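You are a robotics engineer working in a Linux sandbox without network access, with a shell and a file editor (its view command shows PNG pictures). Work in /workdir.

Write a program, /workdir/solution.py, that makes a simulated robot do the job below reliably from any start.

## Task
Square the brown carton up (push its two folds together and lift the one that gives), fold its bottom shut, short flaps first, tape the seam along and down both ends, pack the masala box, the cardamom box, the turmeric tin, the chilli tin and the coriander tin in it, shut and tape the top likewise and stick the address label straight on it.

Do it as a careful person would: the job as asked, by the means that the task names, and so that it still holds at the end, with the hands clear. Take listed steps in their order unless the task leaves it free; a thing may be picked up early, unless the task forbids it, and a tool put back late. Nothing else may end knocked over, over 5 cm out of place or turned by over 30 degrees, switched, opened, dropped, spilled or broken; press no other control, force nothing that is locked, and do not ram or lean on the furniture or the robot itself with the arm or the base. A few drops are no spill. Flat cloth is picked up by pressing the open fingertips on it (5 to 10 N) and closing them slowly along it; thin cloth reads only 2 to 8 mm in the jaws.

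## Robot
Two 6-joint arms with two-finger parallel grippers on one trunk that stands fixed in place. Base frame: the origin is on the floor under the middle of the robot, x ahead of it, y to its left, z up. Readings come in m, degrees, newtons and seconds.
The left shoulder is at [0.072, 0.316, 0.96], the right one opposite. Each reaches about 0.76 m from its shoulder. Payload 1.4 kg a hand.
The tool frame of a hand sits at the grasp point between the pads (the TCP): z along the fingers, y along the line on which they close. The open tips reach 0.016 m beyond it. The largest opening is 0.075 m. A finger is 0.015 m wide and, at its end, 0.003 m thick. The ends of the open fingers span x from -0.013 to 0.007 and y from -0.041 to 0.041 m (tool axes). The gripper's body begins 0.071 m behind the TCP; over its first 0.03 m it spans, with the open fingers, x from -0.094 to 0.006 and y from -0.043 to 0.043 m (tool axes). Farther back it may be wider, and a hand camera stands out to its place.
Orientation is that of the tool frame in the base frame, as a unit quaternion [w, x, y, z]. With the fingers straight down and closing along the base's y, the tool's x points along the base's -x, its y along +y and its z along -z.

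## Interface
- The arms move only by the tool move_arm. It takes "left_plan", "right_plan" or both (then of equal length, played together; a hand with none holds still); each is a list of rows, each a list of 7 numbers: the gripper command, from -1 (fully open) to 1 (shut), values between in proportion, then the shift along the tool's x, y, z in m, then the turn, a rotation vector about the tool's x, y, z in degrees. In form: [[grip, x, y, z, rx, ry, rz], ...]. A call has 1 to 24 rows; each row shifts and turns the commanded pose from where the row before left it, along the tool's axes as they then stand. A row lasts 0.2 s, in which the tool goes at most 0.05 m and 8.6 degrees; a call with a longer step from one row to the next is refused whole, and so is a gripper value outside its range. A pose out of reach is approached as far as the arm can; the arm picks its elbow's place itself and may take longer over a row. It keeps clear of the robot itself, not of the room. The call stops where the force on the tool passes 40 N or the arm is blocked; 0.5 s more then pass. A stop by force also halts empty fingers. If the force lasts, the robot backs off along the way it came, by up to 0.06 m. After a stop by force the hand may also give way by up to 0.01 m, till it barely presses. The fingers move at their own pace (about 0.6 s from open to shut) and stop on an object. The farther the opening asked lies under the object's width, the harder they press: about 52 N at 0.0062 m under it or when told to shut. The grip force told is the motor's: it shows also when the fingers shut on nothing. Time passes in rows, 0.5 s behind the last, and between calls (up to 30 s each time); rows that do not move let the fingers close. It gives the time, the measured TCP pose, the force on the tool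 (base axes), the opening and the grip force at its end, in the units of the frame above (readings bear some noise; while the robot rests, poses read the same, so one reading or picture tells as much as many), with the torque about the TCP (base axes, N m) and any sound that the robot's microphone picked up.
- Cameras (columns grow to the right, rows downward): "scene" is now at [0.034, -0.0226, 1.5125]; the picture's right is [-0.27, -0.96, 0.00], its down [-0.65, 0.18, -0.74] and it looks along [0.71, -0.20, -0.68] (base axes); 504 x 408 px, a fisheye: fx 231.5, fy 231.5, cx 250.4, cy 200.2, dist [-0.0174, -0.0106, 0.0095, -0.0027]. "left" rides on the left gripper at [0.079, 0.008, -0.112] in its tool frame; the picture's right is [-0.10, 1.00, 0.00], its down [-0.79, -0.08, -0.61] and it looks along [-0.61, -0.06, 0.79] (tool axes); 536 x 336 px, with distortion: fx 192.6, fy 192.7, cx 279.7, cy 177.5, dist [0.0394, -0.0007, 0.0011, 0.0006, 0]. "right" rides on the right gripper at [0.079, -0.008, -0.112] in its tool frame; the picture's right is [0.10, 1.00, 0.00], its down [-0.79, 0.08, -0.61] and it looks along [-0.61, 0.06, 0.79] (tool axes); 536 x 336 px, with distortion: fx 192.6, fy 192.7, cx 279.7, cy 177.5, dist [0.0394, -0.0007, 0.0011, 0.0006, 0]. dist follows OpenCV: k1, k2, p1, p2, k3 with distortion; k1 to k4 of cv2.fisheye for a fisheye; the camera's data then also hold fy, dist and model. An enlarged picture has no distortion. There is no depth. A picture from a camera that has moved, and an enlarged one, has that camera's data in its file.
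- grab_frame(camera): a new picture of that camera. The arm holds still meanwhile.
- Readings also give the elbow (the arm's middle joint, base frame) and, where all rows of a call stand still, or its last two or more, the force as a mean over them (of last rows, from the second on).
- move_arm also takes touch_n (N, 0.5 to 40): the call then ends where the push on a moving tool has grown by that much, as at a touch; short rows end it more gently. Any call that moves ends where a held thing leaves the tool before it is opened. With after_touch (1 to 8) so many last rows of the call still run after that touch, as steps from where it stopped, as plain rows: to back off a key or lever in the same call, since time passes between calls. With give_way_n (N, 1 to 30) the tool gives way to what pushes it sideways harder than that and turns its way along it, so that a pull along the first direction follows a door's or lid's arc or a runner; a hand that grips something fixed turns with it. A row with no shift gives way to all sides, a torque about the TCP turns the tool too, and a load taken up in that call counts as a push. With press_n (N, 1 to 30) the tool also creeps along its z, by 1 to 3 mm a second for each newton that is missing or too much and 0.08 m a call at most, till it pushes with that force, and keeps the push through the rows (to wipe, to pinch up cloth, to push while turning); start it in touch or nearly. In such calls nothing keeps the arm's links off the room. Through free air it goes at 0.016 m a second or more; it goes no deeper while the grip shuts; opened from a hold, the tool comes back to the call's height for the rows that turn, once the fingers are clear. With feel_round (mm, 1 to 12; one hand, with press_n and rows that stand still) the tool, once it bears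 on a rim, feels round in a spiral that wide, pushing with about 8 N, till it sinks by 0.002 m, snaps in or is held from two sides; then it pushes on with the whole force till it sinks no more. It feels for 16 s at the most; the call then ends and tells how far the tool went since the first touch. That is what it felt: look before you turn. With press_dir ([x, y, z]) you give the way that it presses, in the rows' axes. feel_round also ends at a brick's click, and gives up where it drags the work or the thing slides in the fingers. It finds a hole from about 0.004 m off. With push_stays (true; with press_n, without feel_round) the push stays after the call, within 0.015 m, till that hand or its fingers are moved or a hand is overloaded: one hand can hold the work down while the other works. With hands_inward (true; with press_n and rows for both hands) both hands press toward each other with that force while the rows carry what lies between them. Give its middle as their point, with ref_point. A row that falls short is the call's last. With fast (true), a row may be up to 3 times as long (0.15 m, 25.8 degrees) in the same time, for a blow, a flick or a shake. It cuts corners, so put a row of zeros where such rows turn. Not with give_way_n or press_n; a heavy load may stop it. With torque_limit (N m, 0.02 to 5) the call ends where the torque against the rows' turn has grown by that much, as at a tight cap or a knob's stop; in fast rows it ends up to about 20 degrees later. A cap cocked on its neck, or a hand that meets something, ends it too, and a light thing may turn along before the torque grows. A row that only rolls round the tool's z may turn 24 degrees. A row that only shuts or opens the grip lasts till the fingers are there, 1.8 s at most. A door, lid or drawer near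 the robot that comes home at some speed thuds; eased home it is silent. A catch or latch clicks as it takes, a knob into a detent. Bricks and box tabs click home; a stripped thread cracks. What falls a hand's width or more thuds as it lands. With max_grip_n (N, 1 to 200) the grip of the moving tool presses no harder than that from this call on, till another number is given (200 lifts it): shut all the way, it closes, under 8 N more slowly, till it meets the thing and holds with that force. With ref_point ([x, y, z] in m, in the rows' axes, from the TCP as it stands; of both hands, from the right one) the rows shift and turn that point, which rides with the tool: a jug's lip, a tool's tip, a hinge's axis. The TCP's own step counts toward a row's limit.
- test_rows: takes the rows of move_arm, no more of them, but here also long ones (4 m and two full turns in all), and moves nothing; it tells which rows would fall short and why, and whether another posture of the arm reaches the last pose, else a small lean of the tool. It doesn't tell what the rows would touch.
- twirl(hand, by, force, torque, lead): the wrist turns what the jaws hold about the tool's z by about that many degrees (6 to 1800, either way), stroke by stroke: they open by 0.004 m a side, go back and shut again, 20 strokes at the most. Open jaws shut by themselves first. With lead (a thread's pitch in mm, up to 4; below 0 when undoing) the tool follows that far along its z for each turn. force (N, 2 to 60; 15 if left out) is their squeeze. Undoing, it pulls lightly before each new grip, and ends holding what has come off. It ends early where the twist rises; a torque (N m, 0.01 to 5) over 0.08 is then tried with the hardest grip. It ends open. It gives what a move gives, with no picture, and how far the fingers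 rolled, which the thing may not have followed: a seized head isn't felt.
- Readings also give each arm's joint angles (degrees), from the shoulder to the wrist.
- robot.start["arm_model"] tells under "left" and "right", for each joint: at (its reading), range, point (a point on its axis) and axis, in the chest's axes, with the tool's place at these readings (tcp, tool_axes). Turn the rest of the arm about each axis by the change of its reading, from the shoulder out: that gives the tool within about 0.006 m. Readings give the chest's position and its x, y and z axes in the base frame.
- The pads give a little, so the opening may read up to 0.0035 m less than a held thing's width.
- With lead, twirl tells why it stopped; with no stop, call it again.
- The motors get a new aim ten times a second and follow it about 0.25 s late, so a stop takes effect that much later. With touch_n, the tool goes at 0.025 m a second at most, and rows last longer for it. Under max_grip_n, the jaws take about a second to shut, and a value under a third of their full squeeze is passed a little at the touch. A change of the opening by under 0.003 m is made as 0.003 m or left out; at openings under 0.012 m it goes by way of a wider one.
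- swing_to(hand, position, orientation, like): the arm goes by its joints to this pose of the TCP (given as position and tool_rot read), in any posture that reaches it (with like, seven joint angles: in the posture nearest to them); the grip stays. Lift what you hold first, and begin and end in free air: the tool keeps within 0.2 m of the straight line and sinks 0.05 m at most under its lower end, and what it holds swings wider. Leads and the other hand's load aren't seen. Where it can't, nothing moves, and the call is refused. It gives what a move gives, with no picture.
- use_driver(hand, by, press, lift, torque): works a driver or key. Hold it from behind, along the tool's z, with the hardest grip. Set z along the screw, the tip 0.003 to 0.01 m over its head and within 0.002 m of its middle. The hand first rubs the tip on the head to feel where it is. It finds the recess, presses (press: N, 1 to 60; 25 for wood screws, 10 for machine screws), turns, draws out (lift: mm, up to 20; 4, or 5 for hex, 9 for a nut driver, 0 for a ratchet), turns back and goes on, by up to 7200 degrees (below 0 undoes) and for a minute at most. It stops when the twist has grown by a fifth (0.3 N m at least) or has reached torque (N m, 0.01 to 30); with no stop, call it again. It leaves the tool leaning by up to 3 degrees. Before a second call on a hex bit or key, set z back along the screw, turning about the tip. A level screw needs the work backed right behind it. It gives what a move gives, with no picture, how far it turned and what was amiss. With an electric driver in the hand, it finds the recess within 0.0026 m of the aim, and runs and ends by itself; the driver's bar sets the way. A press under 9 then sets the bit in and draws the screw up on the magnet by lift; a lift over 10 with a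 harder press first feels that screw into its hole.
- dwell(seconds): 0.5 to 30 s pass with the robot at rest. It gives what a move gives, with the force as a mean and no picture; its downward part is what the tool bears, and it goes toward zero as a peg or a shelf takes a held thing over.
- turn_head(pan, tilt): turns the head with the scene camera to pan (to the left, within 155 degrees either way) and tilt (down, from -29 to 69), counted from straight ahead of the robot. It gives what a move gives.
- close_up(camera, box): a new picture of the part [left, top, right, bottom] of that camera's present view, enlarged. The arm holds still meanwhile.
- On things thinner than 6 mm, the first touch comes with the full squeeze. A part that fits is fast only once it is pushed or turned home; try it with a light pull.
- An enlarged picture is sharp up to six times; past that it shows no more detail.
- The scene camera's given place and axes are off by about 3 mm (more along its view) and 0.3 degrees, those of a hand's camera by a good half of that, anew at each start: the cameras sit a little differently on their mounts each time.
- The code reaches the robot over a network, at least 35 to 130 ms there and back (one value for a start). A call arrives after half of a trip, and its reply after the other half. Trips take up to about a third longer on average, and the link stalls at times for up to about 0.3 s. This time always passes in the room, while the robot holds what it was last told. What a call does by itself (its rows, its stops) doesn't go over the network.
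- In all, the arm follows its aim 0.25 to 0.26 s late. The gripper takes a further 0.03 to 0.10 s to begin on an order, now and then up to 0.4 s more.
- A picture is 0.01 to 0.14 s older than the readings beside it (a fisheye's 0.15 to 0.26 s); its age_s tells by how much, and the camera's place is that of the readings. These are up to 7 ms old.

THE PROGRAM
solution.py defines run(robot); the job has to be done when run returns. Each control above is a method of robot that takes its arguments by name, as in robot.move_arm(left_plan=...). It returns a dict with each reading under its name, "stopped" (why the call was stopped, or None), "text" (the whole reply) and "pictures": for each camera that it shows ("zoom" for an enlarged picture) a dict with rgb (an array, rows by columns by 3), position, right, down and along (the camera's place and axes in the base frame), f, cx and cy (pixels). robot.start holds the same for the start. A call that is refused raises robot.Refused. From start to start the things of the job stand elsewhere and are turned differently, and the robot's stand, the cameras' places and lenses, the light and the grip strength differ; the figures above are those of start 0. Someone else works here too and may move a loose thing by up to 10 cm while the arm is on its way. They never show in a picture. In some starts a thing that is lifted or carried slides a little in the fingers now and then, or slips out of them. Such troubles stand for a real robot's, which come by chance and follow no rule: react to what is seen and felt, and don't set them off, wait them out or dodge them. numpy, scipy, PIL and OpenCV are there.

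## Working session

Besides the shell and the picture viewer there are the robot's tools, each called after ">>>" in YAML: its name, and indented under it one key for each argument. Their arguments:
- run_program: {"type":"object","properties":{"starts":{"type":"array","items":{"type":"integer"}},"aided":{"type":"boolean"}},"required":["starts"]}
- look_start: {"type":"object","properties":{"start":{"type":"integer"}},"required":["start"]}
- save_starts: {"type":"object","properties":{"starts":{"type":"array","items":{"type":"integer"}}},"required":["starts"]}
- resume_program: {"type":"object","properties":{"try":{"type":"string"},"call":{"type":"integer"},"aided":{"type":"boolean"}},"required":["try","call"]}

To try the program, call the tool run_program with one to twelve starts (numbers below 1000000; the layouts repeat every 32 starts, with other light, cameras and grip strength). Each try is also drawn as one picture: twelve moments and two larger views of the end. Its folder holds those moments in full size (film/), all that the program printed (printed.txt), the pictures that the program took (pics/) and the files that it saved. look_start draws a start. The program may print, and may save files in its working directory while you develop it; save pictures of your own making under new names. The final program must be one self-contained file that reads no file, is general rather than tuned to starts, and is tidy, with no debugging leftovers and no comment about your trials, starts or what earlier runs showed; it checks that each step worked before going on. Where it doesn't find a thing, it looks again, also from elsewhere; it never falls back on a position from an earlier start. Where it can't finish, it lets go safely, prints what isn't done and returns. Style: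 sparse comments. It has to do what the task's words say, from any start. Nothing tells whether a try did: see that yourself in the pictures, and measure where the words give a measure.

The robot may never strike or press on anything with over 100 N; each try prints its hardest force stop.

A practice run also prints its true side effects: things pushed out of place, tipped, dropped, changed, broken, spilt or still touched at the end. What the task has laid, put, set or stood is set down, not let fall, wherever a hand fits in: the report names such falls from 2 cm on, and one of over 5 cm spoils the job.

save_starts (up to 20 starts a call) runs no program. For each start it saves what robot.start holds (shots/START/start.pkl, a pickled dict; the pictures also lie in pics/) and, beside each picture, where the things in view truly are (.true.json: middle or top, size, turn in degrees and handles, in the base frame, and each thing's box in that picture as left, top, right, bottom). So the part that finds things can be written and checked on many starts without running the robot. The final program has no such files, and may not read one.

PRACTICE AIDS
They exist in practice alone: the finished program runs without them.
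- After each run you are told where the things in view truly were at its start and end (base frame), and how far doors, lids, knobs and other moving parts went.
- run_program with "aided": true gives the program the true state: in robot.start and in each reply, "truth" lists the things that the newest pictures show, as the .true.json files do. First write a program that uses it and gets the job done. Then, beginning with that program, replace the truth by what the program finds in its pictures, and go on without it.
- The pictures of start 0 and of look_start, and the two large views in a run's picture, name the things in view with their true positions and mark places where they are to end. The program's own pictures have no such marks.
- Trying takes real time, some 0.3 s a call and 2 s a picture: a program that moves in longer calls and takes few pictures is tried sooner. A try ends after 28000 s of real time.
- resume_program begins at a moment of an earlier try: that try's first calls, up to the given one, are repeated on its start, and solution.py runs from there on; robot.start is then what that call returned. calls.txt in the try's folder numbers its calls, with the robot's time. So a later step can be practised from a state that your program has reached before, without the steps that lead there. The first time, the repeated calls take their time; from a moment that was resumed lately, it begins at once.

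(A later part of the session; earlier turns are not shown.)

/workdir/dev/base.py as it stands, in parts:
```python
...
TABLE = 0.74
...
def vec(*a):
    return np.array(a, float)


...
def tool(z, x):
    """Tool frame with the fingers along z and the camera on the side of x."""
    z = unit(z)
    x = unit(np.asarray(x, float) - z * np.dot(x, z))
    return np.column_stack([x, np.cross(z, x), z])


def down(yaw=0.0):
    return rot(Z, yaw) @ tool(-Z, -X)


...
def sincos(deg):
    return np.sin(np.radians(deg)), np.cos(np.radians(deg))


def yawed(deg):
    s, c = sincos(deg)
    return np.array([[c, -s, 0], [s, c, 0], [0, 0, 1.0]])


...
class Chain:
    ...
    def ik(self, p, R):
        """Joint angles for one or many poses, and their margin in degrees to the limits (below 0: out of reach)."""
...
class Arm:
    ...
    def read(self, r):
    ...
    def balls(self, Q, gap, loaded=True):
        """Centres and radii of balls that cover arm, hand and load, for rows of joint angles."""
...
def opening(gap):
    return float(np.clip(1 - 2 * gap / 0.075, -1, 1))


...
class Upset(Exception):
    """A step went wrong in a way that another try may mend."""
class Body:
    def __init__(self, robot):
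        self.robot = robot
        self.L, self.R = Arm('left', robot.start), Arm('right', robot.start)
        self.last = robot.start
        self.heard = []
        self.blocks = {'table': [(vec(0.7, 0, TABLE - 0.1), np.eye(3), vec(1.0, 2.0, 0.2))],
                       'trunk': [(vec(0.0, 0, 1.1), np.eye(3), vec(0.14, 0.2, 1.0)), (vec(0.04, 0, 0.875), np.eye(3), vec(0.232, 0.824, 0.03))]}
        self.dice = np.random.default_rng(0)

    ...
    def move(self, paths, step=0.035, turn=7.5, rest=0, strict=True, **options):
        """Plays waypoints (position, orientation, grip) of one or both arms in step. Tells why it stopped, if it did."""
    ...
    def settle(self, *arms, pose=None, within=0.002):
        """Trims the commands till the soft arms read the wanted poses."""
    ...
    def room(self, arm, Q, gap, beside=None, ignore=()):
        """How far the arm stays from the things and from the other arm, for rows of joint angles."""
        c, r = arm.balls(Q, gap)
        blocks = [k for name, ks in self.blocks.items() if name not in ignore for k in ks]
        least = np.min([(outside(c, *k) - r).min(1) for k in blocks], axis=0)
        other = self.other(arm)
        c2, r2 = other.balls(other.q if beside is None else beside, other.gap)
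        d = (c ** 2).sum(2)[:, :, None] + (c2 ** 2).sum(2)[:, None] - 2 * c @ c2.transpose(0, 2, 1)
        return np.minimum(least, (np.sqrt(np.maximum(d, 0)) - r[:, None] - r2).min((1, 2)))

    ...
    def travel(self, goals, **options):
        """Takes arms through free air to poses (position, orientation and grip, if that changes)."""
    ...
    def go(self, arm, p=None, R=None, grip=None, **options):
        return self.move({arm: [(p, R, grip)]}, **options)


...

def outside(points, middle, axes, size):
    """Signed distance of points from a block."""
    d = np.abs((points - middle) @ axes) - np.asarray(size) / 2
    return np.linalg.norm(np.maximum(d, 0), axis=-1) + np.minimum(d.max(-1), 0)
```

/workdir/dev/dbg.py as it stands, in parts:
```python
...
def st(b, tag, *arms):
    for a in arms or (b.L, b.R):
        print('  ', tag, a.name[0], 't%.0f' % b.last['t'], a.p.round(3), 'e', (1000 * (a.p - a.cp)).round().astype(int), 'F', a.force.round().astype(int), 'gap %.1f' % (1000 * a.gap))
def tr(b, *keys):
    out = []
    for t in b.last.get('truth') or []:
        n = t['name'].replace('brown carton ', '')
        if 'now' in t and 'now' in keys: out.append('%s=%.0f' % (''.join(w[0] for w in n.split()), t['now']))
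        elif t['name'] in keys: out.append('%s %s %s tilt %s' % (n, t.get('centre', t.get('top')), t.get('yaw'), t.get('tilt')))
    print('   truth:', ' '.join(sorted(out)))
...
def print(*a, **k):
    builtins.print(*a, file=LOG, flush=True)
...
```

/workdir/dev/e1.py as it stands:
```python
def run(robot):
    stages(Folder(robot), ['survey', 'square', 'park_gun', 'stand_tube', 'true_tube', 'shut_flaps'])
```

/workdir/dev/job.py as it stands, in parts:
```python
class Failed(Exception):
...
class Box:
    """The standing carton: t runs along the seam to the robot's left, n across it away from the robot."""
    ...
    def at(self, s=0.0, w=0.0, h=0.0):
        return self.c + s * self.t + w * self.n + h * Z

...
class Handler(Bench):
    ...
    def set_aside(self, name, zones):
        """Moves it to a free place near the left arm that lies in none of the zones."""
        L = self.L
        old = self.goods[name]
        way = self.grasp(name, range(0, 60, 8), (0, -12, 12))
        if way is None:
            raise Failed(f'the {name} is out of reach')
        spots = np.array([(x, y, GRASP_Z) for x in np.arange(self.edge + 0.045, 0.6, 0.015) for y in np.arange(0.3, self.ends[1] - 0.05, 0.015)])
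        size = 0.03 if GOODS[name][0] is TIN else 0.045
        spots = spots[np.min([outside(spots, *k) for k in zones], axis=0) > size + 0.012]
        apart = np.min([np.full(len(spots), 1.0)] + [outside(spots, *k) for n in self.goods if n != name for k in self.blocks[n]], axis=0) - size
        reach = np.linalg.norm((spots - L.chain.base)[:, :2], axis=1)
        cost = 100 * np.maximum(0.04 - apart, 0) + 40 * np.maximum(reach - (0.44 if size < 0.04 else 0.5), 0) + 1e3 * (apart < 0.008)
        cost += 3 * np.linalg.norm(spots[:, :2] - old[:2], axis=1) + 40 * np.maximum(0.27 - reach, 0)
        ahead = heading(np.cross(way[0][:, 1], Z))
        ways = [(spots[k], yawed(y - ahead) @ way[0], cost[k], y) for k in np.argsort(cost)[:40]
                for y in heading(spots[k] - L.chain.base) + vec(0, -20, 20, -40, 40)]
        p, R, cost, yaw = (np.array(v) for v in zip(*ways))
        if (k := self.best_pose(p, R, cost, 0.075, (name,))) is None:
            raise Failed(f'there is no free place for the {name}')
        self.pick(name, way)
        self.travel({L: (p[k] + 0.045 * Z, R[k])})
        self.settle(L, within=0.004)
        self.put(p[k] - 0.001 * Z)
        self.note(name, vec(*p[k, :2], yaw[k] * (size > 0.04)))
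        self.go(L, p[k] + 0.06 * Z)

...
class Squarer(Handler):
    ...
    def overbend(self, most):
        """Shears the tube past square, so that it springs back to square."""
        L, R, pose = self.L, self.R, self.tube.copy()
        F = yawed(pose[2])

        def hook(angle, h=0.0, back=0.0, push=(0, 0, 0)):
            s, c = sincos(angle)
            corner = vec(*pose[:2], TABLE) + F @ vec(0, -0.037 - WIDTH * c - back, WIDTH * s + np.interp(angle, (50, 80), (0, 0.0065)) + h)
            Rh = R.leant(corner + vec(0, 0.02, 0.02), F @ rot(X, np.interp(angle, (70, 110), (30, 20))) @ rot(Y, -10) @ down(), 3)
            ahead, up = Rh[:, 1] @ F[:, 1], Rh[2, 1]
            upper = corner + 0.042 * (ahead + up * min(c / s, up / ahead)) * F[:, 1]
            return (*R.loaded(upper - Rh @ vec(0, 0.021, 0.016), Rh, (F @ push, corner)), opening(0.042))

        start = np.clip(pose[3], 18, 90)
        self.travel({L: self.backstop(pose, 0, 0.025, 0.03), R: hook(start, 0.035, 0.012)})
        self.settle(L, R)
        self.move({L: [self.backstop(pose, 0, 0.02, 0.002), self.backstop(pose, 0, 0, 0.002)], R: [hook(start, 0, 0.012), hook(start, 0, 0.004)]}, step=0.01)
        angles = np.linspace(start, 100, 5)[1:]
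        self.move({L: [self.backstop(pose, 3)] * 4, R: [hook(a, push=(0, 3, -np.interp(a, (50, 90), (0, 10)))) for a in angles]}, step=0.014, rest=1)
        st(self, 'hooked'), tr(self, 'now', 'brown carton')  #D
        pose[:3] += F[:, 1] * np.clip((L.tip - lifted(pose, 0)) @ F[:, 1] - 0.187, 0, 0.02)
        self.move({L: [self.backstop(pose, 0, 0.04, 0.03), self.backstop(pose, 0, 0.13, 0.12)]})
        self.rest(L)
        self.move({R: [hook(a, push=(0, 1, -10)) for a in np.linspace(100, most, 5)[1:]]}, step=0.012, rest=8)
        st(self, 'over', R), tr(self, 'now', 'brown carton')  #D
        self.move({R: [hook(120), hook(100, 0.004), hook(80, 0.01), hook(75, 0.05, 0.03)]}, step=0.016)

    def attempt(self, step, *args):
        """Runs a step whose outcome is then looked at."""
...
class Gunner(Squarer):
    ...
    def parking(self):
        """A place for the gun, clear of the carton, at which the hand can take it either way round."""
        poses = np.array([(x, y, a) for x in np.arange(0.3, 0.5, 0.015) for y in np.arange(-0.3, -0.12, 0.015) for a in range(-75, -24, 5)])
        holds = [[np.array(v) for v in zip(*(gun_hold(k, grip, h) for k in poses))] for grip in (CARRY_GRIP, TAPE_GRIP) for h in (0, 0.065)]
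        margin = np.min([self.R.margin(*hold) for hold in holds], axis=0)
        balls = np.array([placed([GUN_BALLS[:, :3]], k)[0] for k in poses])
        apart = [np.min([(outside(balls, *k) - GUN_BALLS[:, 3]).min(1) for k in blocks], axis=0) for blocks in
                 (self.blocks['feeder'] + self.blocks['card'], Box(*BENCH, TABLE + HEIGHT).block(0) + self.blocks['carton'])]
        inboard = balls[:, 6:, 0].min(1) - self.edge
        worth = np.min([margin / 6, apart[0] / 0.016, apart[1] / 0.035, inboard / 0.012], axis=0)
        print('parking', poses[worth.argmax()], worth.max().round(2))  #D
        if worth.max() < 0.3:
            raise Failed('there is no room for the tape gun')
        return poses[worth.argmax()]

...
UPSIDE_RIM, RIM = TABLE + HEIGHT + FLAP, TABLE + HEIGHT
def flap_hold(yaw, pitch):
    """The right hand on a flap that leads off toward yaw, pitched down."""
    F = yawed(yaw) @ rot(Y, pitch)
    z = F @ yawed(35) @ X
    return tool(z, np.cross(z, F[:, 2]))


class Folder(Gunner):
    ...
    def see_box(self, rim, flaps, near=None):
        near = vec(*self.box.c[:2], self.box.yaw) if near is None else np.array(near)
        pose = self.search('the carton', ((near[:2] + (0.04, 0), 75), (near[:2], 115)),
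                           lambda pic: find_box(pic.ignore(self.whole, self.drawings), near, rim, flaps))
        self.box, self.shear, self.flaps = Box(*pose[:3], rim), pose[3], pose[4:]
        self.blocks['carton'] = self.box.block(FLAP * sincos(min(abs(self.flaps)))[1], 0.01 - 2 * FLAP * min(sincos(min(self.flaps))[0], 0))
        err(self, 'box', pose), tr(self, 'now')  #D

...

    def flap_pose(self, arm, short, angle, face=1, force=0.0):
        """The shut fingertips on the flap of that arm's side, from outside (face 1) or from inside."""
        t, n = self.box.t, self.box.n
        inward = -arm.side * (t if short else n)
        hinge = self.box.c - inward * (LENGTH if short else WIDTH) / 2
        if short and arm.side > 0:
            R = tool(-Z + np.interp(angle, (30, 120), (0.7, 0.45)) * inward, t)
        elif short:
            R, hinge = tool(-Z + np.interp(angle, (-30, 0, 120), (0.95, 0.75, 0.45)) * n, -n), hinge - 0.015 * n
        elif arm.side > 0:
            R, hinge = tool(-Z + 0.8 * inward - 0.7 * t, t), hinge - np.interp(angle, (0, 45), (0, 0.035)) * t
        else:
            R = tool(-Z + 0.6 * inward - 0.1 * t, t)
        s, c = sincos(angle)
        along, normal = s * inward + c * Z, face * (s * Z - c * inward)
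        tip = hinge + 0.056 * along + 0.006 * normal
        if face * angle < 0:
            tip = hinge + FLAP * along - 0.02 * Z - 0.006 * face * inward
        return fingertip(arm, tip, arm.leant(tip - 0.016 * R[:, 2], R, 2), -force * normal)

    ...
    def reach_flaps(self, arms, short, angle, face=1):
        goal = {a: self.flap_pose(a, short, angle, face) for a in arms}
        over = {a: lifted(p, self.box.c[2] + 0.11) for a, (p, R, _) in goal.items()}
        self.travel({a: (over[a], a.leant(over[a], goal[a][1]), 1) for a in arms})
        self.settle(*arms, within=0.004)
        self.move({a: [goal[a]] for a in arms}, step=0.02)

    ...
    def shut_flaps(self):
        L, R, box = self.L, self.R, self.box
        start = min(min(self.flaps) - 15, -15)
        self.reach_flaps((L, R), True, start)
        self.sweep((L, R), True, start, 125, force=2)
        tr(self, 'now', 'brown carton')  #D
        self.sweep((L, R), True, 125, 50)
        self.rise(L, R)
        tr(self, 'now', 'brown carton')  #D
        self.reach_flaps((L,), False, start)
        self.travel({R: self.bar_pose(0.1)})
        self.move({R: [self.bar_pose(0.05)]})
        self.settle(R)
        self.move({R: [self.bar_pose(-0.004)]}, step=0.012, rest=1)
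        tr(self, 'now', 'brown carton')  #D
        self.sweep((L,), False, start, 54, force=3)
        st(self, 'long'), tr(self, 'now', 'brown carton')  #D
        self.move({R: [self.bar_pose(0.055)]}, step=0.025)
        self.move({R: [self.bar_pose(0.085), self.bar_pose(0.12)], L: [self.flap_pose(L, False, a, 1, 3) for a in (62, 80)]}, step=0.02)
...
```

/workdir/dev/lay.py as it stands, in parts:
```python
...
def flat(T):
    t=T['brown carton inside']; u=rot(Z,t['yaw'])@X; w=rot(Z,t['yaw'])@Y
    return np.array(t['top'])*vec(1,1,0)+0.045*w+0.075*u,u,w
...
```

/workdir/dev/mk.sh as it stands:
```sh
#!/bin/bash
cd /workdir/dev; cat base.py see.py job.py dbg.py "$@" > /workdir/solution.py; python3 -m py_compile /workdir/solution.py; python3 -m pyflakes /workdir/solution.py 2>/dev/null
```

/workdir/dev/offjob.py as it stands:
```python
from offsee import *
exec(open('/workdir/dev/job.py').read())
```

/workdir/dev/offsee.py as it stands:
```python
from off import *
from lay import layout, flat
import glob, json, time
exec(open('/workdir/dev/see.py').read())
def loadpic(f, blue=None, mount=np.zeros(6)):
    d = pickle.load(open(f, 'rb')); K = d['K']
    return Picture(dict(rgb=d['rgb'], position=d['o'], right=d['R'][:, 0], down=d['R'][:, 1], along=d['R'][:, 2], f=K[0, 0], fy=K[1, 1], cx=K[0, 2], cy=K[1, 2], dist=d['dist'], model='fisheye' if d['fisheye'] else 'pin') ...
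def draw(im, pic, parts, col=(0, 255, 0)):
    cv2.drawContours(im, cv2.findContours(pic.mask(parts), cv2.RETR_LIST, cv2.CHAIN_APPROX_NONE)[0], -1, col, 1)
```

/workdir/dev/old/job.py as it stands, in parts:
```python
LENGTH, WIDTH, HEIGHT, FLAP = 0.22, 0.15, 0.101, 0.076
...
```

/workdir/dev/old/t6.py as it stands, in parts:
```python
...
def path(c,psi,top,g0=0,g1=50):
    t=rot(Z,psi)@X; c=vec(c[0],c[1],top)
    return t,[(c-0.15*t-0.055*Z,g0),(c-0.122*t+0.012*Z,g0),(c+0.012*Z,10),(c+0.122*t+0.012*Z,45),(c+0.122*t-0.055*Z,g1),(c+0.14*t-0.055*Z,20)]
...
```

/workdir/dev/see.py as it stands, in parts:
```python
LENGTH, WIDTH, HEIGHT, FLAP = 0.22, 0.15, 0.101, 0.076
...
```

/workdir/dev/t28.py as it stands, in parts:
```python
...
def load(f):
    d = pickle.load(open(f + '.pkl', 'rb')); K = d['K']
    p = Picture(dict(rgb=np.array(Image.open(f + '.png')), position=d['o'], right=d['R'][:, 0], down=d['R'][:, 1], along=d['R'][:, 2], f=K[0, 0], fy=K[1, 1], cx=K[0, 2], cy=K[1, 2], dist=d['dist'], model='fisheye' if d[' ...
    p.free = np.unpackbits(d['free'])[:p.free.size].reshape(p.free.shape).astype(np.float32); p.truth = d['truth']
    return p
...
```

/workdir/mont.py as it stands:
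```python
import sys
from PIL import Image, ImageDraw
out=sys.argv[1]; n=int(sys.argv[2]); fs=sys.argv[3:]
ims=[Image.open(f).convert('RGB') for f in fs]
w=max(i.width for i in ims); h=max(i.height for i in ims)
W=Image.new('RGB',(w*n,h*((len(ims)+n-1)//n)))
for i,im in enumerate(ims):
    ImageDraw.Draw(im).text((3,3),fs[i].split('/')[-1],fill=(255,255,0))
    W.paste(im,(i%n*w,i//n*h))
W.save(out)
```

>>> run_program:
  starts: [34,41,56]
  aided: true

```text
start 34: the program ran to its end; ended at 334 s after 143 calls; force stops 0; side effects: none; picture: runs/070_start34/film.png
truly, at the start (base frame, m): masala box middle [0.378, 0.426, 0.758], turned -6.0 degrees; brown carton inside top [0.456, 0.168, 0.818], turned -120.0 degrees; cardamom box middle [0.659, 0.379, 0.758], turned -106.0 degrees; turmeric tin middle [0.619, 0.585, 0.76], turned 94.0 degrees; chilli tin middle [0.512, 0.554, 0.76], turned -97.0 degrees; coriander tin middle [0.548, 0.383, 0.76], turned 50.0 degrees; address label middle [0.397, -0.371, 0.815], turned -89.0 degrees; label feeder middle [0.423, -0.37, 0.777], turned -89.0 degrees; red tape gun middle [0.488, -0.181, 0.769], turned 2.0 degrees; brown carton right top flap middle [0.477, -0.057, 0.744], turned to -0.0 degrees (shut 90.0, open 0.0); brown carton right wall middle [0.403, -0.016, 0.744], turned to 2.0 degrees (shut 90.0, open 0.0); brown carton back top flap middle [0.498, -0.029, 0.751], turned to 0.0 degrees (shut 90.0, open 0.0); brown carton right bottom flap middle [0.33, 0.027, 0.744], turned to -0.0 degrees (shut 90.0, open 0.0); brown carton back wall middle [0.421, 0.015, 0.751], turned to 178.0 degrees (shut 90.0, open 0.0)
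truly, at the end (base frame, m): brown carton middle [0.384, 0.261, 0.742], turned -90.0 degrees; masala box middle [0.326, 0.579, 0.758], turned 47.0 degrees; brown carton inside top [0.339, 0.261, 0.818], turned -90.0 degrees; cardamom box middle [0.659, 0.379, 0.758], turned -106.0 degrees; turmeric tin middle [0.619, 0.585, 0.76], turned 94.0 degrees; chilli tin middle [0.512, 0.554, 0.76], turned -97.0 degrees; coriander tin middle [0.418, 0.555, 0.76], turned 131.0 degrees; address label middle [0.397, -0.371, 0.815], turned -89.0 degrees; brown carton left bottom flap middle [0.299, 0.298, 0.761], turned to 0.3 degrees (shut 90.0, open 0.0)
truly, parts that move: brown carton right top flap turns from 90 (shut) to 0 (open) degrees: -0 at the start, -0 to -0 on the way, -0 at the end; brown carton right wall turns from 90 (shut) to 0 (open) degrees: 2 at the start, 2 to 80 on the way, 11.8 at the end; brown carton back top flap turns from 90 (shut) to 0 (open) degrees: 0 at the start, 0 to 0 on the way, 0 at the end; brown carton right bottom flap turns from 90 (shut) to 0 (open) degrees: -0 at the start, -0 to -0 on the way, -0 at the end; brown carton back wall turns from 90 (shut) to 0 (open) degrees: 178 at the start, 100 to 178 on the way, 168.2 at the end; brown carton left bottom flap turns from 90 (shut) to 0 (open) degrees: 0 at the start, 0 to 0.4 on the way, 0.3 at the end; brown carton front bottom flap turns from 90 (shut) to 0 (open) degrees: 0 at the start, 0 to 0.1 on the way, 0.1 at the end; brown carton left wall turns from 90 (shut) to 0 (open) degrees: 2 at the start, 2 to 80 on the way, 11.8 at the end
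FAILED square the carton does not stay square

start 41: the program ran to its end; ended at 269 s after 128 calls; force stops 0; side effects: none; picture: runs/070_start41/film.png
truly, at the start (base frame, m): brown carton middle [0.349, 0.067, 0.742], turned -60.0 degrees; masala box middle [0.557, 0.134, 0.758], turned -92.0 degrees; brown carton inside top [0.31, 0.045, 0.818], turned -60.0 degrees; cardamom box middle [0.511, 0.26, 0.758], turned 78.0 degrees; turmeric tin middle [0.226, 0.338, 0.76], turned 32.0 degrees; chilli tin middle [0.391, 0.3, 0.76], turned 45.0 degrees; coriander tin middle [0.252, 0.466, 0.76], turned -110.0 degrees; address label middle [0.325, -0.476, 0.815], turned -81.0 degrees; brown carton front bottom flap middle [0.272, 0.023, 0.742], turned to 0.0 degrees (shut 90.0, open 0.0); brown carton left bottom flap middle [0.258, 0.056, 0.748], turned to 0.0 degrees (shut 90.0, open 0.0); brown carton back bottom flap middle [0.345, -0.107, 0.751], turned to 0.0 degrees (shut 90.0, open 0.0); brown carton left wall middle [0.332, 0.098, 0.748], turned to 2.0 degrees (shut 90.0, open 0.0); brown carton back wall middle [0.423, -0.063, 0.751], turned to 178.0 degrees (shut 90.0, open 0.0); brown carton left top flap middle [0.405, 0.14, 0.748], turned to 0.0 degrees (shut 90.0, open 0.0); brown carton front top flap middle [0.426, 0.111, 0.742], turned to 0.0 degrees (shut 90.0, open 0.0); brown carton back top flap middle [0.5, -0.019, 0.751], turned to 0.0 degrees (shut 90.0, open 0.0)
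truly, at the end (base frame, m): brown carton middle [0.419, 0.128, 0.742], turned -89.0 degrees; masala box middle [0.457, 0.527, 0.758], turned -150.0 degrees; brown carton inside top [0.375, 0.128, 0.818], turned -89.0 degrees; cardamom box middle [0.502, 0.43, 0.758], turned 18.0 degrees; turmeric tin middle [0.226, 0.338, 0.76], turned 32.0 degrees; chilli tin middle [0.387, 0.417, 0.76], turned 65.0 degrees; coriander tin middle [0.252, 0.466, 0.76], turned -110.0 degrees; address label middle [0.325, -0.476, 0.815], turned -81.0 degrees; brown carton back bottom flap middle [0.331, 0.112, 0.892], turned to 4.5 degrees (shut 90.0, open 0.0); brown carton back wall middle [0.42, 0.113, 0.895], turned to 96.0 degrees (shut 90.0, open 0.0); brown carton left bottom flap middle [0.333, 0.232, 0.819], turned to -0.8 degrees (shut 90.0, open 0.0); brown carton right bottom flap middle [0.336, 0.008, 0.818], turned to -0.1 degrees (shut 90.0, open 0.0); brown carton front bottom flap middle [0.331, 0.127, 0.743], turned to 1.3 degrees (shut 90.0, open 0.0); brown carton left wall middle [0.418, 0.233, 0.818], turned to 84.0 degrees (shut 90.0, open 0.0); brown carton right wall middle [0.421, 0.009, 0.818], turned to 84.0 degrees (shut 90.0, open 0.0); brown carton back top flap middle [0.508, 0.114, 0.895], turned to 0.0 degrees (shut 90.0, open 0.0)
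truly, parts that move: brown carton front bottom flap turns from 90 (shut) to 0 (open) degrees: 0 at the start, 0 to 5.4 on the way, 1.3 at the end; brown carton left bottom flap turns from 90 (shut) to 0 (open) degrees: 0 at the start, -0.8 to 0 on the way, -0.8 at the end; brown carton back bottom flap turns from 90 (shut) to 0 (open) degrees: 0 at the start, 0 to 16.7 on the way, 4.5 at the end; brown carton left wall turns from 90 (shut) to 0 (open) degrees: 2 at the start, 2 to 135 on the way, 84 at the end; brown carton back wall turns from 90 (shut) to 0 (open) degrees: 178 at the start, 45 to 178 on the way, 96 at the end; brown carton left top flap turns from 90 (shut) to 0 (open) degrees: 0 at the start, 0 to 0 on the way, 0 at the end; brown carton front top flap turns from 90 (shut) to 0 (open) degrees: 0 at the start, 0 to 0.1 on the way, 0.1 at the end; brown carton back top flap turns from 90 (shut) to 0 (open) degrees: 0 at the start, 0 to 0 on the way, 0 at the end
FAILED stand_tube the flap was missed

start 56: the program ran to its end; ended at 330 s after 151 calls; force stops 1, the hardest at 40 N; side effects: spice carton front bottom is still touched; picture: runs/070_start56/film.png
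truly, at the start (base frame, m): masala box middle [0.337, 0.451, 0.758], turned 41.0 degrees; brown carton inside top [0.366, 0.141, 0.818], turned -104.0 degrees; cardamom box middle [0.614, 0.327, 0.758], turned -95.0 degrees; turmeric tin middle [0.431, 0.306, 0.76], turned -154.0 degrees; chilli tin middle [0.251, 0.238, 0.76], turned -153.0 degrees; coriander tin middle [0.609, 0.196, 0.76], turned 167.0 degrees; address label middle [0.268, -0.523, 0.815], turned -61.0 degrees; brown carton back bottom flap middle [0.287, 0.006, 0.751], turned to 0.0 degrees (shut 90.0, open 0.0); brown carton back wall middle [0.373, -0.016, 0.751], turned to 178.0 degrees (shut 90.0, open 0.0); brown carton left bottom flap middle [0.336, 0.184, 0.748], turned to 0.0 degrees (shut 90.0, open 0.0); brown carton front bottom flap middle [0.323, 0.151, 0.742], turned to 0.0 degrees (shut 90.0, open 0.0); brown carton back top flap middle [0.459, -0.037, 0.751], turned to 0.0 degrees (shut 90.0, open 0.0); brown carton left wall middle [0.418, 0.164, 0.748], turned to 2.0 degrees (shut 90.0, open 0.0); brown carton front top flap middle [0.496, 0.108, 0.742], turned to 0.0 degrees (shut 90.0, open 0.0); brown carton left top flap middle [0.5, 0.143, 0.748], turned to 0.0 degrees (shut 90.0, open 0.0); red tape gun middle [0.388, -0.331, 0.769], turned 2.0 degrees
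truly, at the end (base frame, m): brown carton middle [0.486, 0.088, 0.866], turned 125.0 degrees; masala box middle [0.337, 0.451, 0.758], turned 41.0 degrees; brown carton inside top [0.424, 0.043, 0.912], turned 125.0 degrees; cardamom box middle [0.614, 0.327, 0.758], turned -95.0 degrees; turmeric tin middle [0.431, 0.374, 0.76], turned -144.0 degrees; coriander tin middle [0.458, 0.474, 0.76], turned -170.0 degrees; address label middle [0.268, -0.523, 0.815], turned -61.0 degrees; brown carton front bottom flap middle [0.495, 0.094, 0.954], turned to -15.0 degrees (shut 90.0, open 0.0); brown carton left bottom flap middle [0.474, -0.007, 0.952], turned to 0.9 degrees (shut 90.0, open 0.0); brown carton left wall middle [0.474, -0.008, 0.867], turned to 57.0 degrees (shut 90.0, open 0.0); brown carton right bottom flap middle [0.347, 0.173, 0.952], turned to 3.3 degrees (shut 90.0, open 0.0); brown carton back bottom flap middle [0.333, 0.078, 0.956], turned to -2.6 degrees (shut 90.0, open 0.0); brown carton right wall middle [0.346, 0.175, 0.867], turned to 57.0 degrees (shut 90.0, open 0.0); brown carton back wall middle [0.334, 0.079, 0.867], turned to 123.0 degrees (shut 90.0, open 0.0); brown carton front top flap middle [0.486, 0.087, 0.778], turned to 0.0 degrees (shut 90.0, open 0.0); brown carton left top flap middle [0.473, -0.009, 0.782], turned to -0.6 degrees (shut 90.0, open 0.0)
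truly, parts that move: brown carton back bottom flap turns from 90 (shut) to 0 (open) degrees: 0 at the start, -15.5 to 2.6 on the way, -2.6 at the end; brown carton back wall turns from 90 (shut) to 0 (open) degrees: 178 at the start, 45 to 178 on the way, 123 at the end; brown carton left bottom flap turns from 90 (shut) to 0 (open) degrees: 0 at the start, 0 to 12.2 on the way, 0.9 at the end; brown carton front bottom flap turns from 90 (shut) to 0 (open) degrees: 0 at the start, -27.8 to 0.5 on the way, -15 at the end; brown carton back top flap turns from 90 (shut) to 0 (open) degrees: 0 at the start, 0 to 0.2 on the way, 0.2 at the end; brown carton left wall turns from 90 (shut) to 0 (open) degrees: 2 at the start, 2 to 135 on the way, 57 at the end; brown carton front top flap turns from 90 (shut) to 0 (open) degrees: 0 at the start, -0.7 to 1.1 on the way, 0 at the end; brown carton left top flap turns from 90 (shut) to 0 (open) degrees: 0 at the start, -0.6 to 0 on the way, -0.6 at the end
FAILED shut_flaps stopped in row 2 (right hand): the force on the tool passed its limit at 40 N (the readings are from after the stop); the commanded pose is now the measured one
```

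```bash
cd /workdir; ./lg 070 deep | grep -v -E "^ (grip|put|drawn|touch|squeezed|gun|laid)|^hover|^deep"
```

```text
#### /workdir/runs/070_start34
 truth: bbf=0 bc [0.387, 0.222, 0.742] -89.0 tilt 0 bw=168 lbf=0 ltf=0 lw=12 rbf=0 rtf=0 rw=12
 truth: bbf=0 bc [0.382, 0.222, 0.742] -91.0 tilt 0 bw=132 lbf=0 ltf=0 lw=48 rbf=0 rtf=0 rw=48
seen tube [ 0.381 0.15 0.038 33.825] err [1. 3.] 1.0 None
 hooked l t166 [0.379 0.353 0.751] e [-4 -2 11] F [ 2 10 13] gap 0.0
 hooked r t166 [0.377 0.148 0.89 ] e [1 4 1] F [-4 -6 -1] gap 42.2
 truth: bbf=0 bc [0.383, 0.23, 0.742] -91.0 tilt 0 btf=0 bw=158 fbf=0 ftf=0 lbf=0 ltf=0 lw=22
 over r t176 [0.366 0.185 0.827] e [1 0 1] F [1 0 2] gap 42.2
 truth: bbf=0 bc [0.383, 0.23, 0.742] -91.0 tilt 0 btf=0 bw=158 fbf=0 ftf=0 lbf=0 ltf=0 lw=22
seen tube [ 0.38 0.157 -0.762 23.175] err [-1. 2.] 0.2 None
 hooked l t211 [0.379 0.355 0.752] e [-7 -8 11] F [-1 2 8] gap 0.0
 hooked r t211 [0.376 0.154 0.895] e [2 1 6] F [-6 -8 -1] gap 42.2
 truth: bbf=0 bc [0.383, 0.238, 0.748] -91.0 tilt 3 btf=0 bw=161 fbf=0 ftf=0 lbf=0 ltf=0 lw=19
 over r t220 [0.365 0.189 0.82 ] e [1 0 6] F [0 0 2] gap 42.2
 truth: bbf=0 bc [0.384, 0.238, 0.742] -91.0 tilt 0 bw=161 fbf=0 ftf=0 lbf=0 ltf=0 lw=19 rw=19
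seen tube [ 0.381 0.166 -0.512 19.95 ] err [-1. 3.] 0.5 None
 hooked l t254 [0.382 0.368 0.752] e [-4 -3 12] F [-4 5 11] gap 0.0
 hooked r t254 [0.38 0.163 0.89 ] e [5 4 3] F [-6 -6 -1] gap 42.2
 truth: bbf=0 bc [0.383, 0.252, 0.747] -90.0 tilt 3 btf=0 bw=163 fbf=0 ftf=0 lbf=0 ltf=0 lw=17
 over r t264 [0.367 0.196 0.801] e [4 1 3] F [ 0 -1 2] gap 42.2
 truth: bbf=0 bc [0.385, 0.254, 0.742] -91.0 tilt 0 bw=168 fbf=0 ftf=0 lbf=0 ltf=0 lw=12 rw=12
seen tube [ 0.381 0.181 -0.337 15.225] err [-2. 2.] 0.7 None
 hooked l t312 [0.379 0.384 0.752] e [-6 -3 12] F [ 1 9 12] gap 0.0
 hooked r t312 [0.375 0.175 0.893] e [2 5 8] F [-6 -6 -2] gap 42.2
 truth: bbf=0 bc [0.383, 0.261, 0.742] -90.0 tilt 0 btf=0 bw=167 fbf=0 ftf=0 lbf=0 ltf=0 lw=13
 over r t322 [0.363 0.206 0.799] e [1 2 6] F [1 0 2] gap 42.2
 truth: bbf=0 bc [0.384, 0.261, 0.742] -90.0 tilt 0 bw=169 fbf=0 ftf=0 lbf=0 ltf=0 lw=11 rw=11
 [t=333.1] right hand out of reach, approached as far as the arm can: row 13 (row 13: the arm would meet the robot's body; short by 0.024 m and 5.0 degrees)
seen tube [ 0.381 0.187 0.012 13.825] err [-3. 1.] 0.0 None
FAILED square the carton does not stay square
 truth: bc [0.384, 0.261, 0.742] -90.0 tilt 0 lbf=0
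#### /workdir/runs/070_start41
 truth: bbf=0 bc [0.396, 0.114, 0.742] -90.0 tilt 0 btf=0 bw=169 fbf=0 lbf=0 ltf=0 lw=11
 truth: bbf=0 bc [0.401, 0.113, 0.742] -94.0 tilt 0 btf=0 bw=133 fbf=0 ftf=0 lbf=0 ltf=0 lw=47
seen tube [ 0.397 0.041 -3.481 33.275] err [2. 3.] 0.5 None
 hooked l t165 [0.405 0.243 0.75 ] e [-4 -2 11] F [ 2 9 12] gap 0.0
 hooked r t165 [0.393 0.041 0.897] e [2 5 5] F [-4 -3 0] gap 42.3
 truth: bbf=0 bc [0.401, 0.121, 0.742] -94.0 tilt 0 btf=0 bw=158 fbf=0 ftf=0 lbf=0 ltf=0 lw=22
 over r t175 [0.393 0.103 0.848] e [1 2 4] F [-5 -5 0] gap 42.3
 truth: bbf=0 bc [0.401, 0.121, 0.742] -94.0 tilt 0 btf=0 bw=158 fbf=0 ftf=0 lbf=0 ltf=0 lw=22
seen tube [ 0.398 0.048 -3.031 21.6 ] err [2. 2.] 1.0 None
 hooked l t204 [0.404 0.249 0.75 ] e [-5 -3 10] F [ 1 8 12] gap 0.0
 hooked r t204 [0.398 0.056 0.899] e [ 7 12 7] F [-2 -3 4] gap 42.3
 truth: bbf=0 bc [0.401, 0.126, 0.743] -92.0 tilt 1 btf=0 bw=76 ftf=0 lbf=0 ltf=0 lw=104 rbf=0
 over r t214 [0.4 0.131 0.858] e [ 7 19 23] F [-2 -5 21] gap 41.7
 truth: bbf=0 bc [0.404, 0.14, 0.742] -92.0 tilt 0 btf=0 bw=45 fbf=0 ftf=0 lbf=0 lw=135 rbf=0
seen tube [ 0.399 0.05 -1.881 84.95 ]
== square @102 t=225 cpu=8
parking [ 0.3 -0.195 -40. ] 3.6
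gun hover (array([ 1., -3., 0.]), (-0.2))
== park_gun @117 t=246 cpu=9
seen tube [ 0.399 0.05 -1.881 84.95 ] err [ 1. -2.] 0.1 None
 TIGHT route right [ 0.032 -0.028 -0.028] take_flap
 [t=252.5] right hand out of reach, approached as far as the arm can: row 2 (row 2: the arm would meet the robot's body; short by 0.013 m and 2.0 degrees)
 TIGHT route right [ 0.032 -0.028 -0.028] take_flap
 flap r t269 [0.287 0.124 0.902] e [ -2 -1 -10] F [ 0 1 -3] gap 0.0
 truth: bbf=4 bc [0.419, 0.128, 0.742] -89.0 tilt 0 btf=0 bw=96 fbf=1 lbf=-1 lw=84 rbf=0 rw=84
FAILED stand_tube the flap was missed
 truth: bbf=4 bc [0.419, 0.128, 0.742] -89.0 tilt 0 btf=0 bw=96 fbf=1 lbf=-1 lw=84 rbf=0 rw=84
#### /workdir/runs/070_start56
 truth: bbf=0 bc [0.391, 0.076, 0.742] -90.0 tilt 0 btf=0 bw=169 fbf=0 lbf=0 ltf=0 lw=11
 truth: bbf=0 bc [0.389, 0.076, 0.742] -93.0 tilt 0 btf=0 bw=136 fbf=0 ftf=0 lbf=0 ltf=0 lw=44
seen tube [ 0.387 0.002 -2.547 30.938] err [1. 1.] 0.5 None
 hooked l t162 [0.392 0.203 0.745] e [-4 -4 10] F [ 1 8 11] gap 0.0
 hooked r t162 [0.384 0.007 0.9 ] e [4 8 8] F [-3 -3 4] gap 42.6
 truth: bbf=0 bc [0.39, 0.083, 0.743] -91.0 tilt 1 btf=0 bw=79 lbf=0 ltf=0 lw=101 rbf=0 rtf=0
 over r t172 [0.381 0.069 0.86 ] e [ 0 7 14] F [-3 -8 15] gap 42.2
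 truth: bbf=0 bc [0.386, 0.074, 0.742] -91.0 tilt 0 btf=0 bw=45 fbf=0 ftf=0 lw=135 rbf=0 rtf=0
seen tube [ 0.389 0.003 -0.272 82.85 ]
== square @85 t=182 cpu=6
parking [ 0.375 -0.3 -60. ] 3.44
gun hover (array([5., 1., 0.]), (-0.3))
== park_gun @102 t=208 cpu=7
seen tube [ 0.388 -0.003 -0.347 84.95 ] err [-1. -6.] -0.3 None
 TIGHT route right [ 0.032 -0.038 -0.038] take_flap
 flap r t227 [0.278 0.068 0.912] e [ 2 -2 0] F [ 1 0 -2] gap 5.0
 truth: bbf=-12 bc [0.386, 0.081, 0.743] -92.0 tilt 2 btf=0 bw=99 fbf=0 lbf=0 lw=81 rbf=0 rw=81
 set r t238 [ 0.414 -0.058 0.984] e [-4 -6 7] F [ 0 3 13] gap 2.6
 truth: bbf=3 bc [0.499, 0.066, 0.866] 154.0 tilt 90 btf=0 bw=103 fbf=0 lbf=0 lw=77 rbf=0 rw=77
seen box [ 0.451 0.006 154. 13.8 -1.25 2.5 0. 1.25 ] err [ 1. -1.] 0.0 90
 truth: 
== stand_tube @119 t=250 cpu=9
 both l t271 [0.5 0.063 0.978] e [ 0 -1 1] F [ 1 -1 4] gap 2.6
 both r t271 [ 0.404 -0.056 0.976] e [ 1 -3 -1] F [-2 -2 0] gap 2.6
 truth: bbf=0 bc [0.499, 0.067, 0.866] 154.0 tilt 90 bw=103 fbf=-1 ftf=1 lbf=0 lw=77 rbf=0 rw=77
 bent l t273 [0.452 0.093 0.979] e [ 5 -3 2] F [ 5 -3 5] gap 2.6
 bent r t273 [ 0.436 -0.06 0.978] e [ 3 -4 1] F [-5 -3 -2] gap 2.6
 truth: bbf=0 bc [0.453, 0.095, 0.868] 154.0 tilt 90 bw=70 fbf=-1 ftf=1 lbf=0 lw=110 rbf=0 rw=110
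seen box [ 0.448 0.018 155.075 0.375 -1.25 2.5 -1.25 0. ] err [ 2. -2.] 0.1 90
 truth: 
== true_tube @136 t=294 cpu=12
 truth: bbf=-16 bc [0.5, 0.035, 0.866] 175.0 tilt 91 bw=166 fbf=-23 lbf=12 ltf=-1 lw=14 rbf=16 rw=14
 truth: bbf=-7 bc [0.476, 0.056, 0.95] 176.0 tilt 97 bw=147 fbf=-27 lbf=4 lw=33 rbf=10 rtf=0 rw=33
 [t=329.7] STOP stopped in row 2 (right hand): the force on the tool passed its limit at 40 N 
FAILED shut_flaps stopped in row 2 (right hand): the force on the tool passed its limit at 40 N (the readings are from after the stop); the commanded pose is now the measured one
 truth: bbf=-3 bc [0.486, 0.088, 0.866] 125.0 tilt 90 bw=123 fbf=-15 ftf=0 lbf=1 lw=57 rbf=3 rw=57
```

```bash
cd /workdir; cat >> dev/offjob.py <<'E'
def job(f):
    m = pickle.load(open(f, 'rb'))
    class Rb: start = S
    b = (globals().get('Packer') or Folder)(Rb); b.__dict__.update({k: v for k, v in m[2].items() if k != 'whole'})
    if 'box' in m[2]: b.box = Box(*m[2]['box'])
    b.L.q = b.L.chain.ik(vec(0, 0.54, 0.96), down(105))[0]; b.R.q = b.R.chain.ik(vec(0, -0.44, 0.96), down(-105))[0]
    return b
def rooms(b, a, p, Rm, gap):
    q, m = a.chain.ik(p, Rm); c, r = a.balls(q, gap)
    out = {n: min((float((d := outside(c[0], *k) - r).min().round(3)), int(d.argmin()) - len(r)) for k in ks) for n, ks in b.blocks.items()}
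    return round(float(m)), {n: v for n, v in out.items() if v[0] < 0.025}
E
python3 - <<'E'
import sys; sys.path.insert(0,'/workdir/dev')
from offjob import *
b = job('/workdir/runs/070_start41/mark_117_park_gun.pkl'); t = b.tube; print(t)
s, c = sincos(t[3]); edge = vec(*t[:2], TABLE + 0.002) + yawed(t[2]) @ vec(-HEIGHT / 2 - FLAP, 0.085 - WIDTH * c, WIDTH * s)
hold = flap_hold(t[2], 22); g = edge + 0.014 * X; print(edge, hold)
for back in (0.08, 0.055, 0.03, 0):
    print(back, rooms(b, b.R, g - back * hold[:, 2], hold, 0.05), np.degrees(b.R.chain.ik(g - back * hold[:, 2], hold)[0]).round())
print(b.R.balls(b.R.chain.ik(g - 0.055 * hold[:, 2], hold)[0], 0.05)[0][0][-24:].round(3))
print(b.R.chain.limits * 57.3)
E
cd runs/070_start41; python3 ../../mont.py /tmp/a.png 3 film/09* film/10* film/11*
```

```text
[ 0.399  0.05  -1.881 84.95 ]
[0.275 0.126 0.891] [[ 0.505 -0.374  0.778]
 [-0.836  0.012  0.548]
 [-0.215 -0.927 -0.307]]
0.08 (39, {'trunk': (-0.047, -17)}) [ 87.  19. 136. -38. 139. -55.]
0.055 (42, {'trunk': (-0.028, -11), 'carton': (0.024, -109)}) [ 84.  23. 133. -41. 136. -58.]
0.03 (45, {'trunk': (-0.016, -10), 'carton': (0.005, -109)}) [ 81.  27. 130. -42. 133. -59.]
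0 (45, {'trunk': (-0.005, -10), 'carton': (-0.018, -109)}) [ 78.  32. 125. -43. 130. -61.]
[[ 0.135  0.069  0.953]
 [ 0.115  0.056  0.961]
 [ 0.096  0.042  0.968]
 [ 0.19  -0.04   0.929]
 [ 0.173 -0.022  0.936]
 [ 0.161 -0.001  0.942]
 [ 0.148  0.02   0.947]
 [ 0.08   0.031  0.975]
 [ 0.084  0.003  0.988]
 [ 0.088 -0.025  1.001]
 [ 0.088 -0.025  1.001]
 [ 0.086 -0.05   1.035]
 [ 0.083 -0.075  1.068]
 [ 0.08  -0.1    1.102]
 [ 0.078 -0.126  1.136]
 [ 0.075 -0.151  1.169]
 [ 0.073 -0.176  1.203]
 [ 0.073 -0.176  1.203]
 [ 0.071 -0.193  1.162]
 [ 0.069 -0.211  1.122]
 [ 0.067 -0.228  1.081]
 [ 0.065 -0.245  1.041]
 [ 0.064 -0.263  1.001]
 [ 0.062 -0.28   0.96 ]]
[[-148.011  173.013]
 [ -88.006  118.009]
 [   2.     175.013]
 [ -88.006   88.006]
 [   2.     178.013]
 [-118.009  118.009]]
```

View /tmp/a.png

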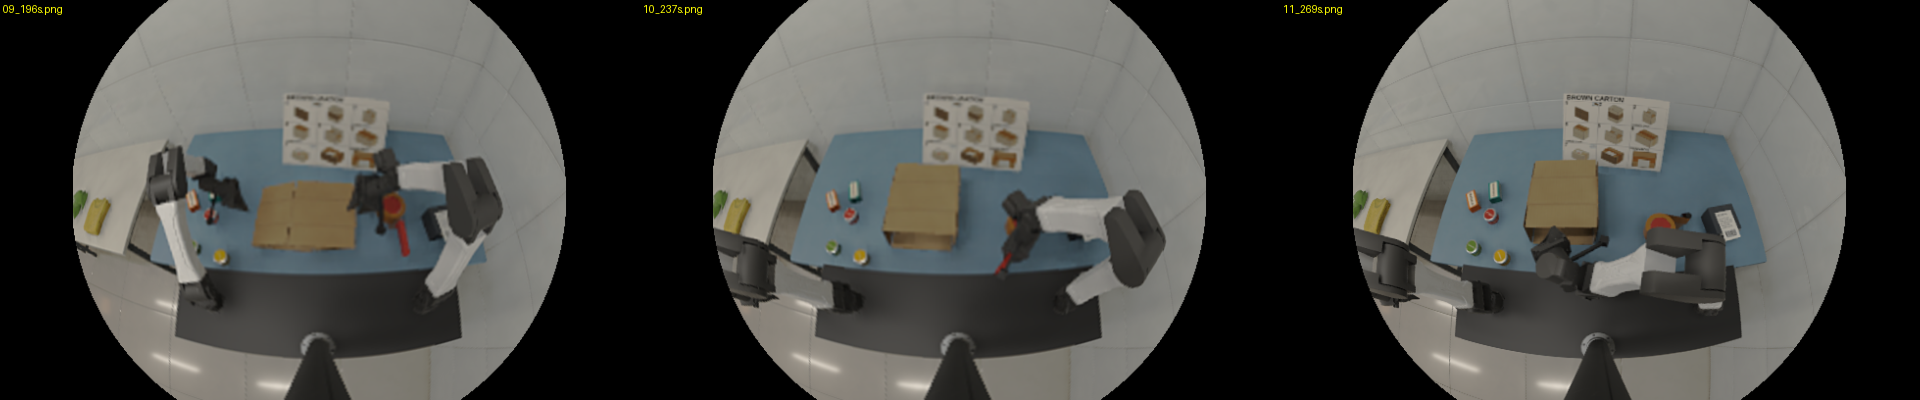

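```bash
cd /workdir/dev; python3 - <<'E'
s = open('base.py').read()
s = s.replace("(vec(0.0, 0, 1.1), np.eye(3), vec(0.14, 0.2, 1.0))", "(vec(-0.03, 0, 1.1), np.eye(3), vec(0.1, 0.12, 1.0))")
s = s.replace('''        d = (c ** 2).sum(2)[:, :, None] + (c2 ** 2).sum(2)[:, None] - 2 * c @ c2.transpose(0, 2, 1)
        return np.minimum(least, (np.sqrt(np.maximum(d, 0)) - r[:, None] - r2).min((1, 2)))''',
'''        return np.min([least, apart(c, r, c2, r2), apart(c[:, :-17], r[:-17], c[:, -5:], r[-5:])], axis=0)''')
s = s.replace('''def outside(points''', '''def apart(centres, radii, others, sizes):
    """The least gap between two sets of balls, for each row."""
    d = (centres ** 2).sum(2)[:, :, None] + (others ** 2).sum(2)[:, None] - 2 * centres @ others.transpose(0, 2, 1)
    return (np.sqrt(np.maximum(d, 0)) - radii[:, None] - sizes).min((1, 2))


def outside(points''')
open('base.py', 'w').write(s)
s = open('job.py').read()
s = s.replace("apart = np.min([np.full", "spare = np.min([np.full").replace("0.04 - apart, 0", "0.04 - spare, 0").replace("(apart < 0.008)", "(spare < 0.008)")
s = s.replace("        apart = [np.min([(outside(balls", "        spare = [np.min([(outside(balls").replace("apart[0] / 0.016, apart[1] / 0.035", "spare[0] / 0.016, spare[1] / 0.035")
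s = s.replace("R: hook(start, 0.035, 0.012)})", "R: hook(start, 0.035, 0.03)})").replace("R: [hook(start, 0, 0.012), hook(start, 0, 0.004)]}", "R: [hook(start, 0, 0.03), hook(start, 0, 0.006)]}")
s = s.replace('''    def flap_pose(self''', '''    def crease(self, end):
        """Pinches a short flap and tips it in. A mere push would shear the open tube flat."""
        R, box = self.R, self.box

        def hold(angle, back=0.0, gap=0.0):
            s, c = sincos(angle)
            along = c * Z - s * end * box.t
            Q = tool(0.75 * box.n - along, -box.n)
            return box.at(end * LENGTH / 2, 0.01, -0.004) + 0.062 * along - back * Q[:, 2], Q, opening(gap)

        start = self.flaps[int(end < 0)]
        self.travel({R: hold(start, 0.055, 0.045)})
        self.settle(R, within=0.003)
        self.go(R, *hold(start, 0, 0.045), step=0.014)
        self.go(R, grip=1, max_grip_n=200)
        if not 0.0008 < R.gap < 0.008:
            raise Upset('a flap was missed')
        self.move({R: [hold(a) for a in np.linspace(start, 65, 5)[1:]]}, turn=5, rest=1)
        st(self, 'crease', R), tr(self, 'now', 'brown carton')  #D
        self.move({R: [hold(50), hold(35), hold(35, 0, 0.03)]}, turn=5, rest=1)
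        self.go(R, *hold(30, 0.06, 0.03))
        tr(self, 'now', 'brown carton')  #D

    def crease_flaps(self):
        for _ in range(5):
            if min(self.flaps[:2]) > 20:
                return
            self.attempt(self.crease, 1 if self.flaps[0] <= 20 else -1)
            self.see_box(UPSIDE_RIM, (15, 15, 0, 0))
        raise Failed('the short flaps do not fold')

    def flap_pose(self''')
s = s.replace('''        start = min(min(self.flaps) - 15, -15)
        self.reach_flaps((L, R), True, start)''', '''        start = min(self.flaps[:2]) - 15
        self.reach_flaps((L, R), True, start)''')
s = s.replace('''        self.reach_flaps((L,), False, start)
''', '''        start = min(self.flaps[2:]) - 20
        self.reach_flaps((L,), False, start)
''')
open('job.py', 'w').write(s)
E
sed -i "s/'true_tube', /'true_tube', 'crease_flaps', /" e1.py; ./mk.sh e1.py
python3 - <<'E'
from offjob import *
b = job('/workdir/runs/070_start56/mark_136_true_tube.pkl'); box = b.box
for q in (b.R.q, np.radians([-109, -42, 122, 73, 88, -14]), np.radians([-109, -25, 140, 73, 88, -14]), np.radians([-111, -40, 140, 60, 88, -14])):
    c, r = b.R.balls(q, 0.075); print(apart(c[:, :-17], r[:-17], c[:, -5:], r[-5:]))
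for end in (1, -1):
    for angle in (0, 30, 65):
        s, c = sincos(angle); along = c * Z - s * end * box.t; Q = tool(0.75 * box.n - along, -box.n)
        p = box.at(end * LENGTH / 2, 0.01, -0.004) + 0.062 * along
        b.blocks['carton'] = [(box.at(0, k * 0.075, 0), yawed(box.yaw), vec(0.22, 0.003, 0.152)) for k in (1, -1)]
        print(end, angle, rooms(b, b.R, p, Q, 0.0), rooms(b, b.R, p - 0.055 * Q[:, 2], Q, 0.045))
E
```

```text
[0.032]
[0.042]
[-0.008]
[0.001]
1 0 (29, {}) (28, {})
1 30 (22, {}) (19, {})
1 65 (11, {'carton': (-0.017, -17)}) (-15, {'carton': (-0.01, -24)})
-1 0 (-7, {}) (-7, {})
-1 30 (27, {}) (30, {})
-1 65 (42, {'carton': (-0.017, -17)}) (47, {'carton': (-0.01, -24)})
```

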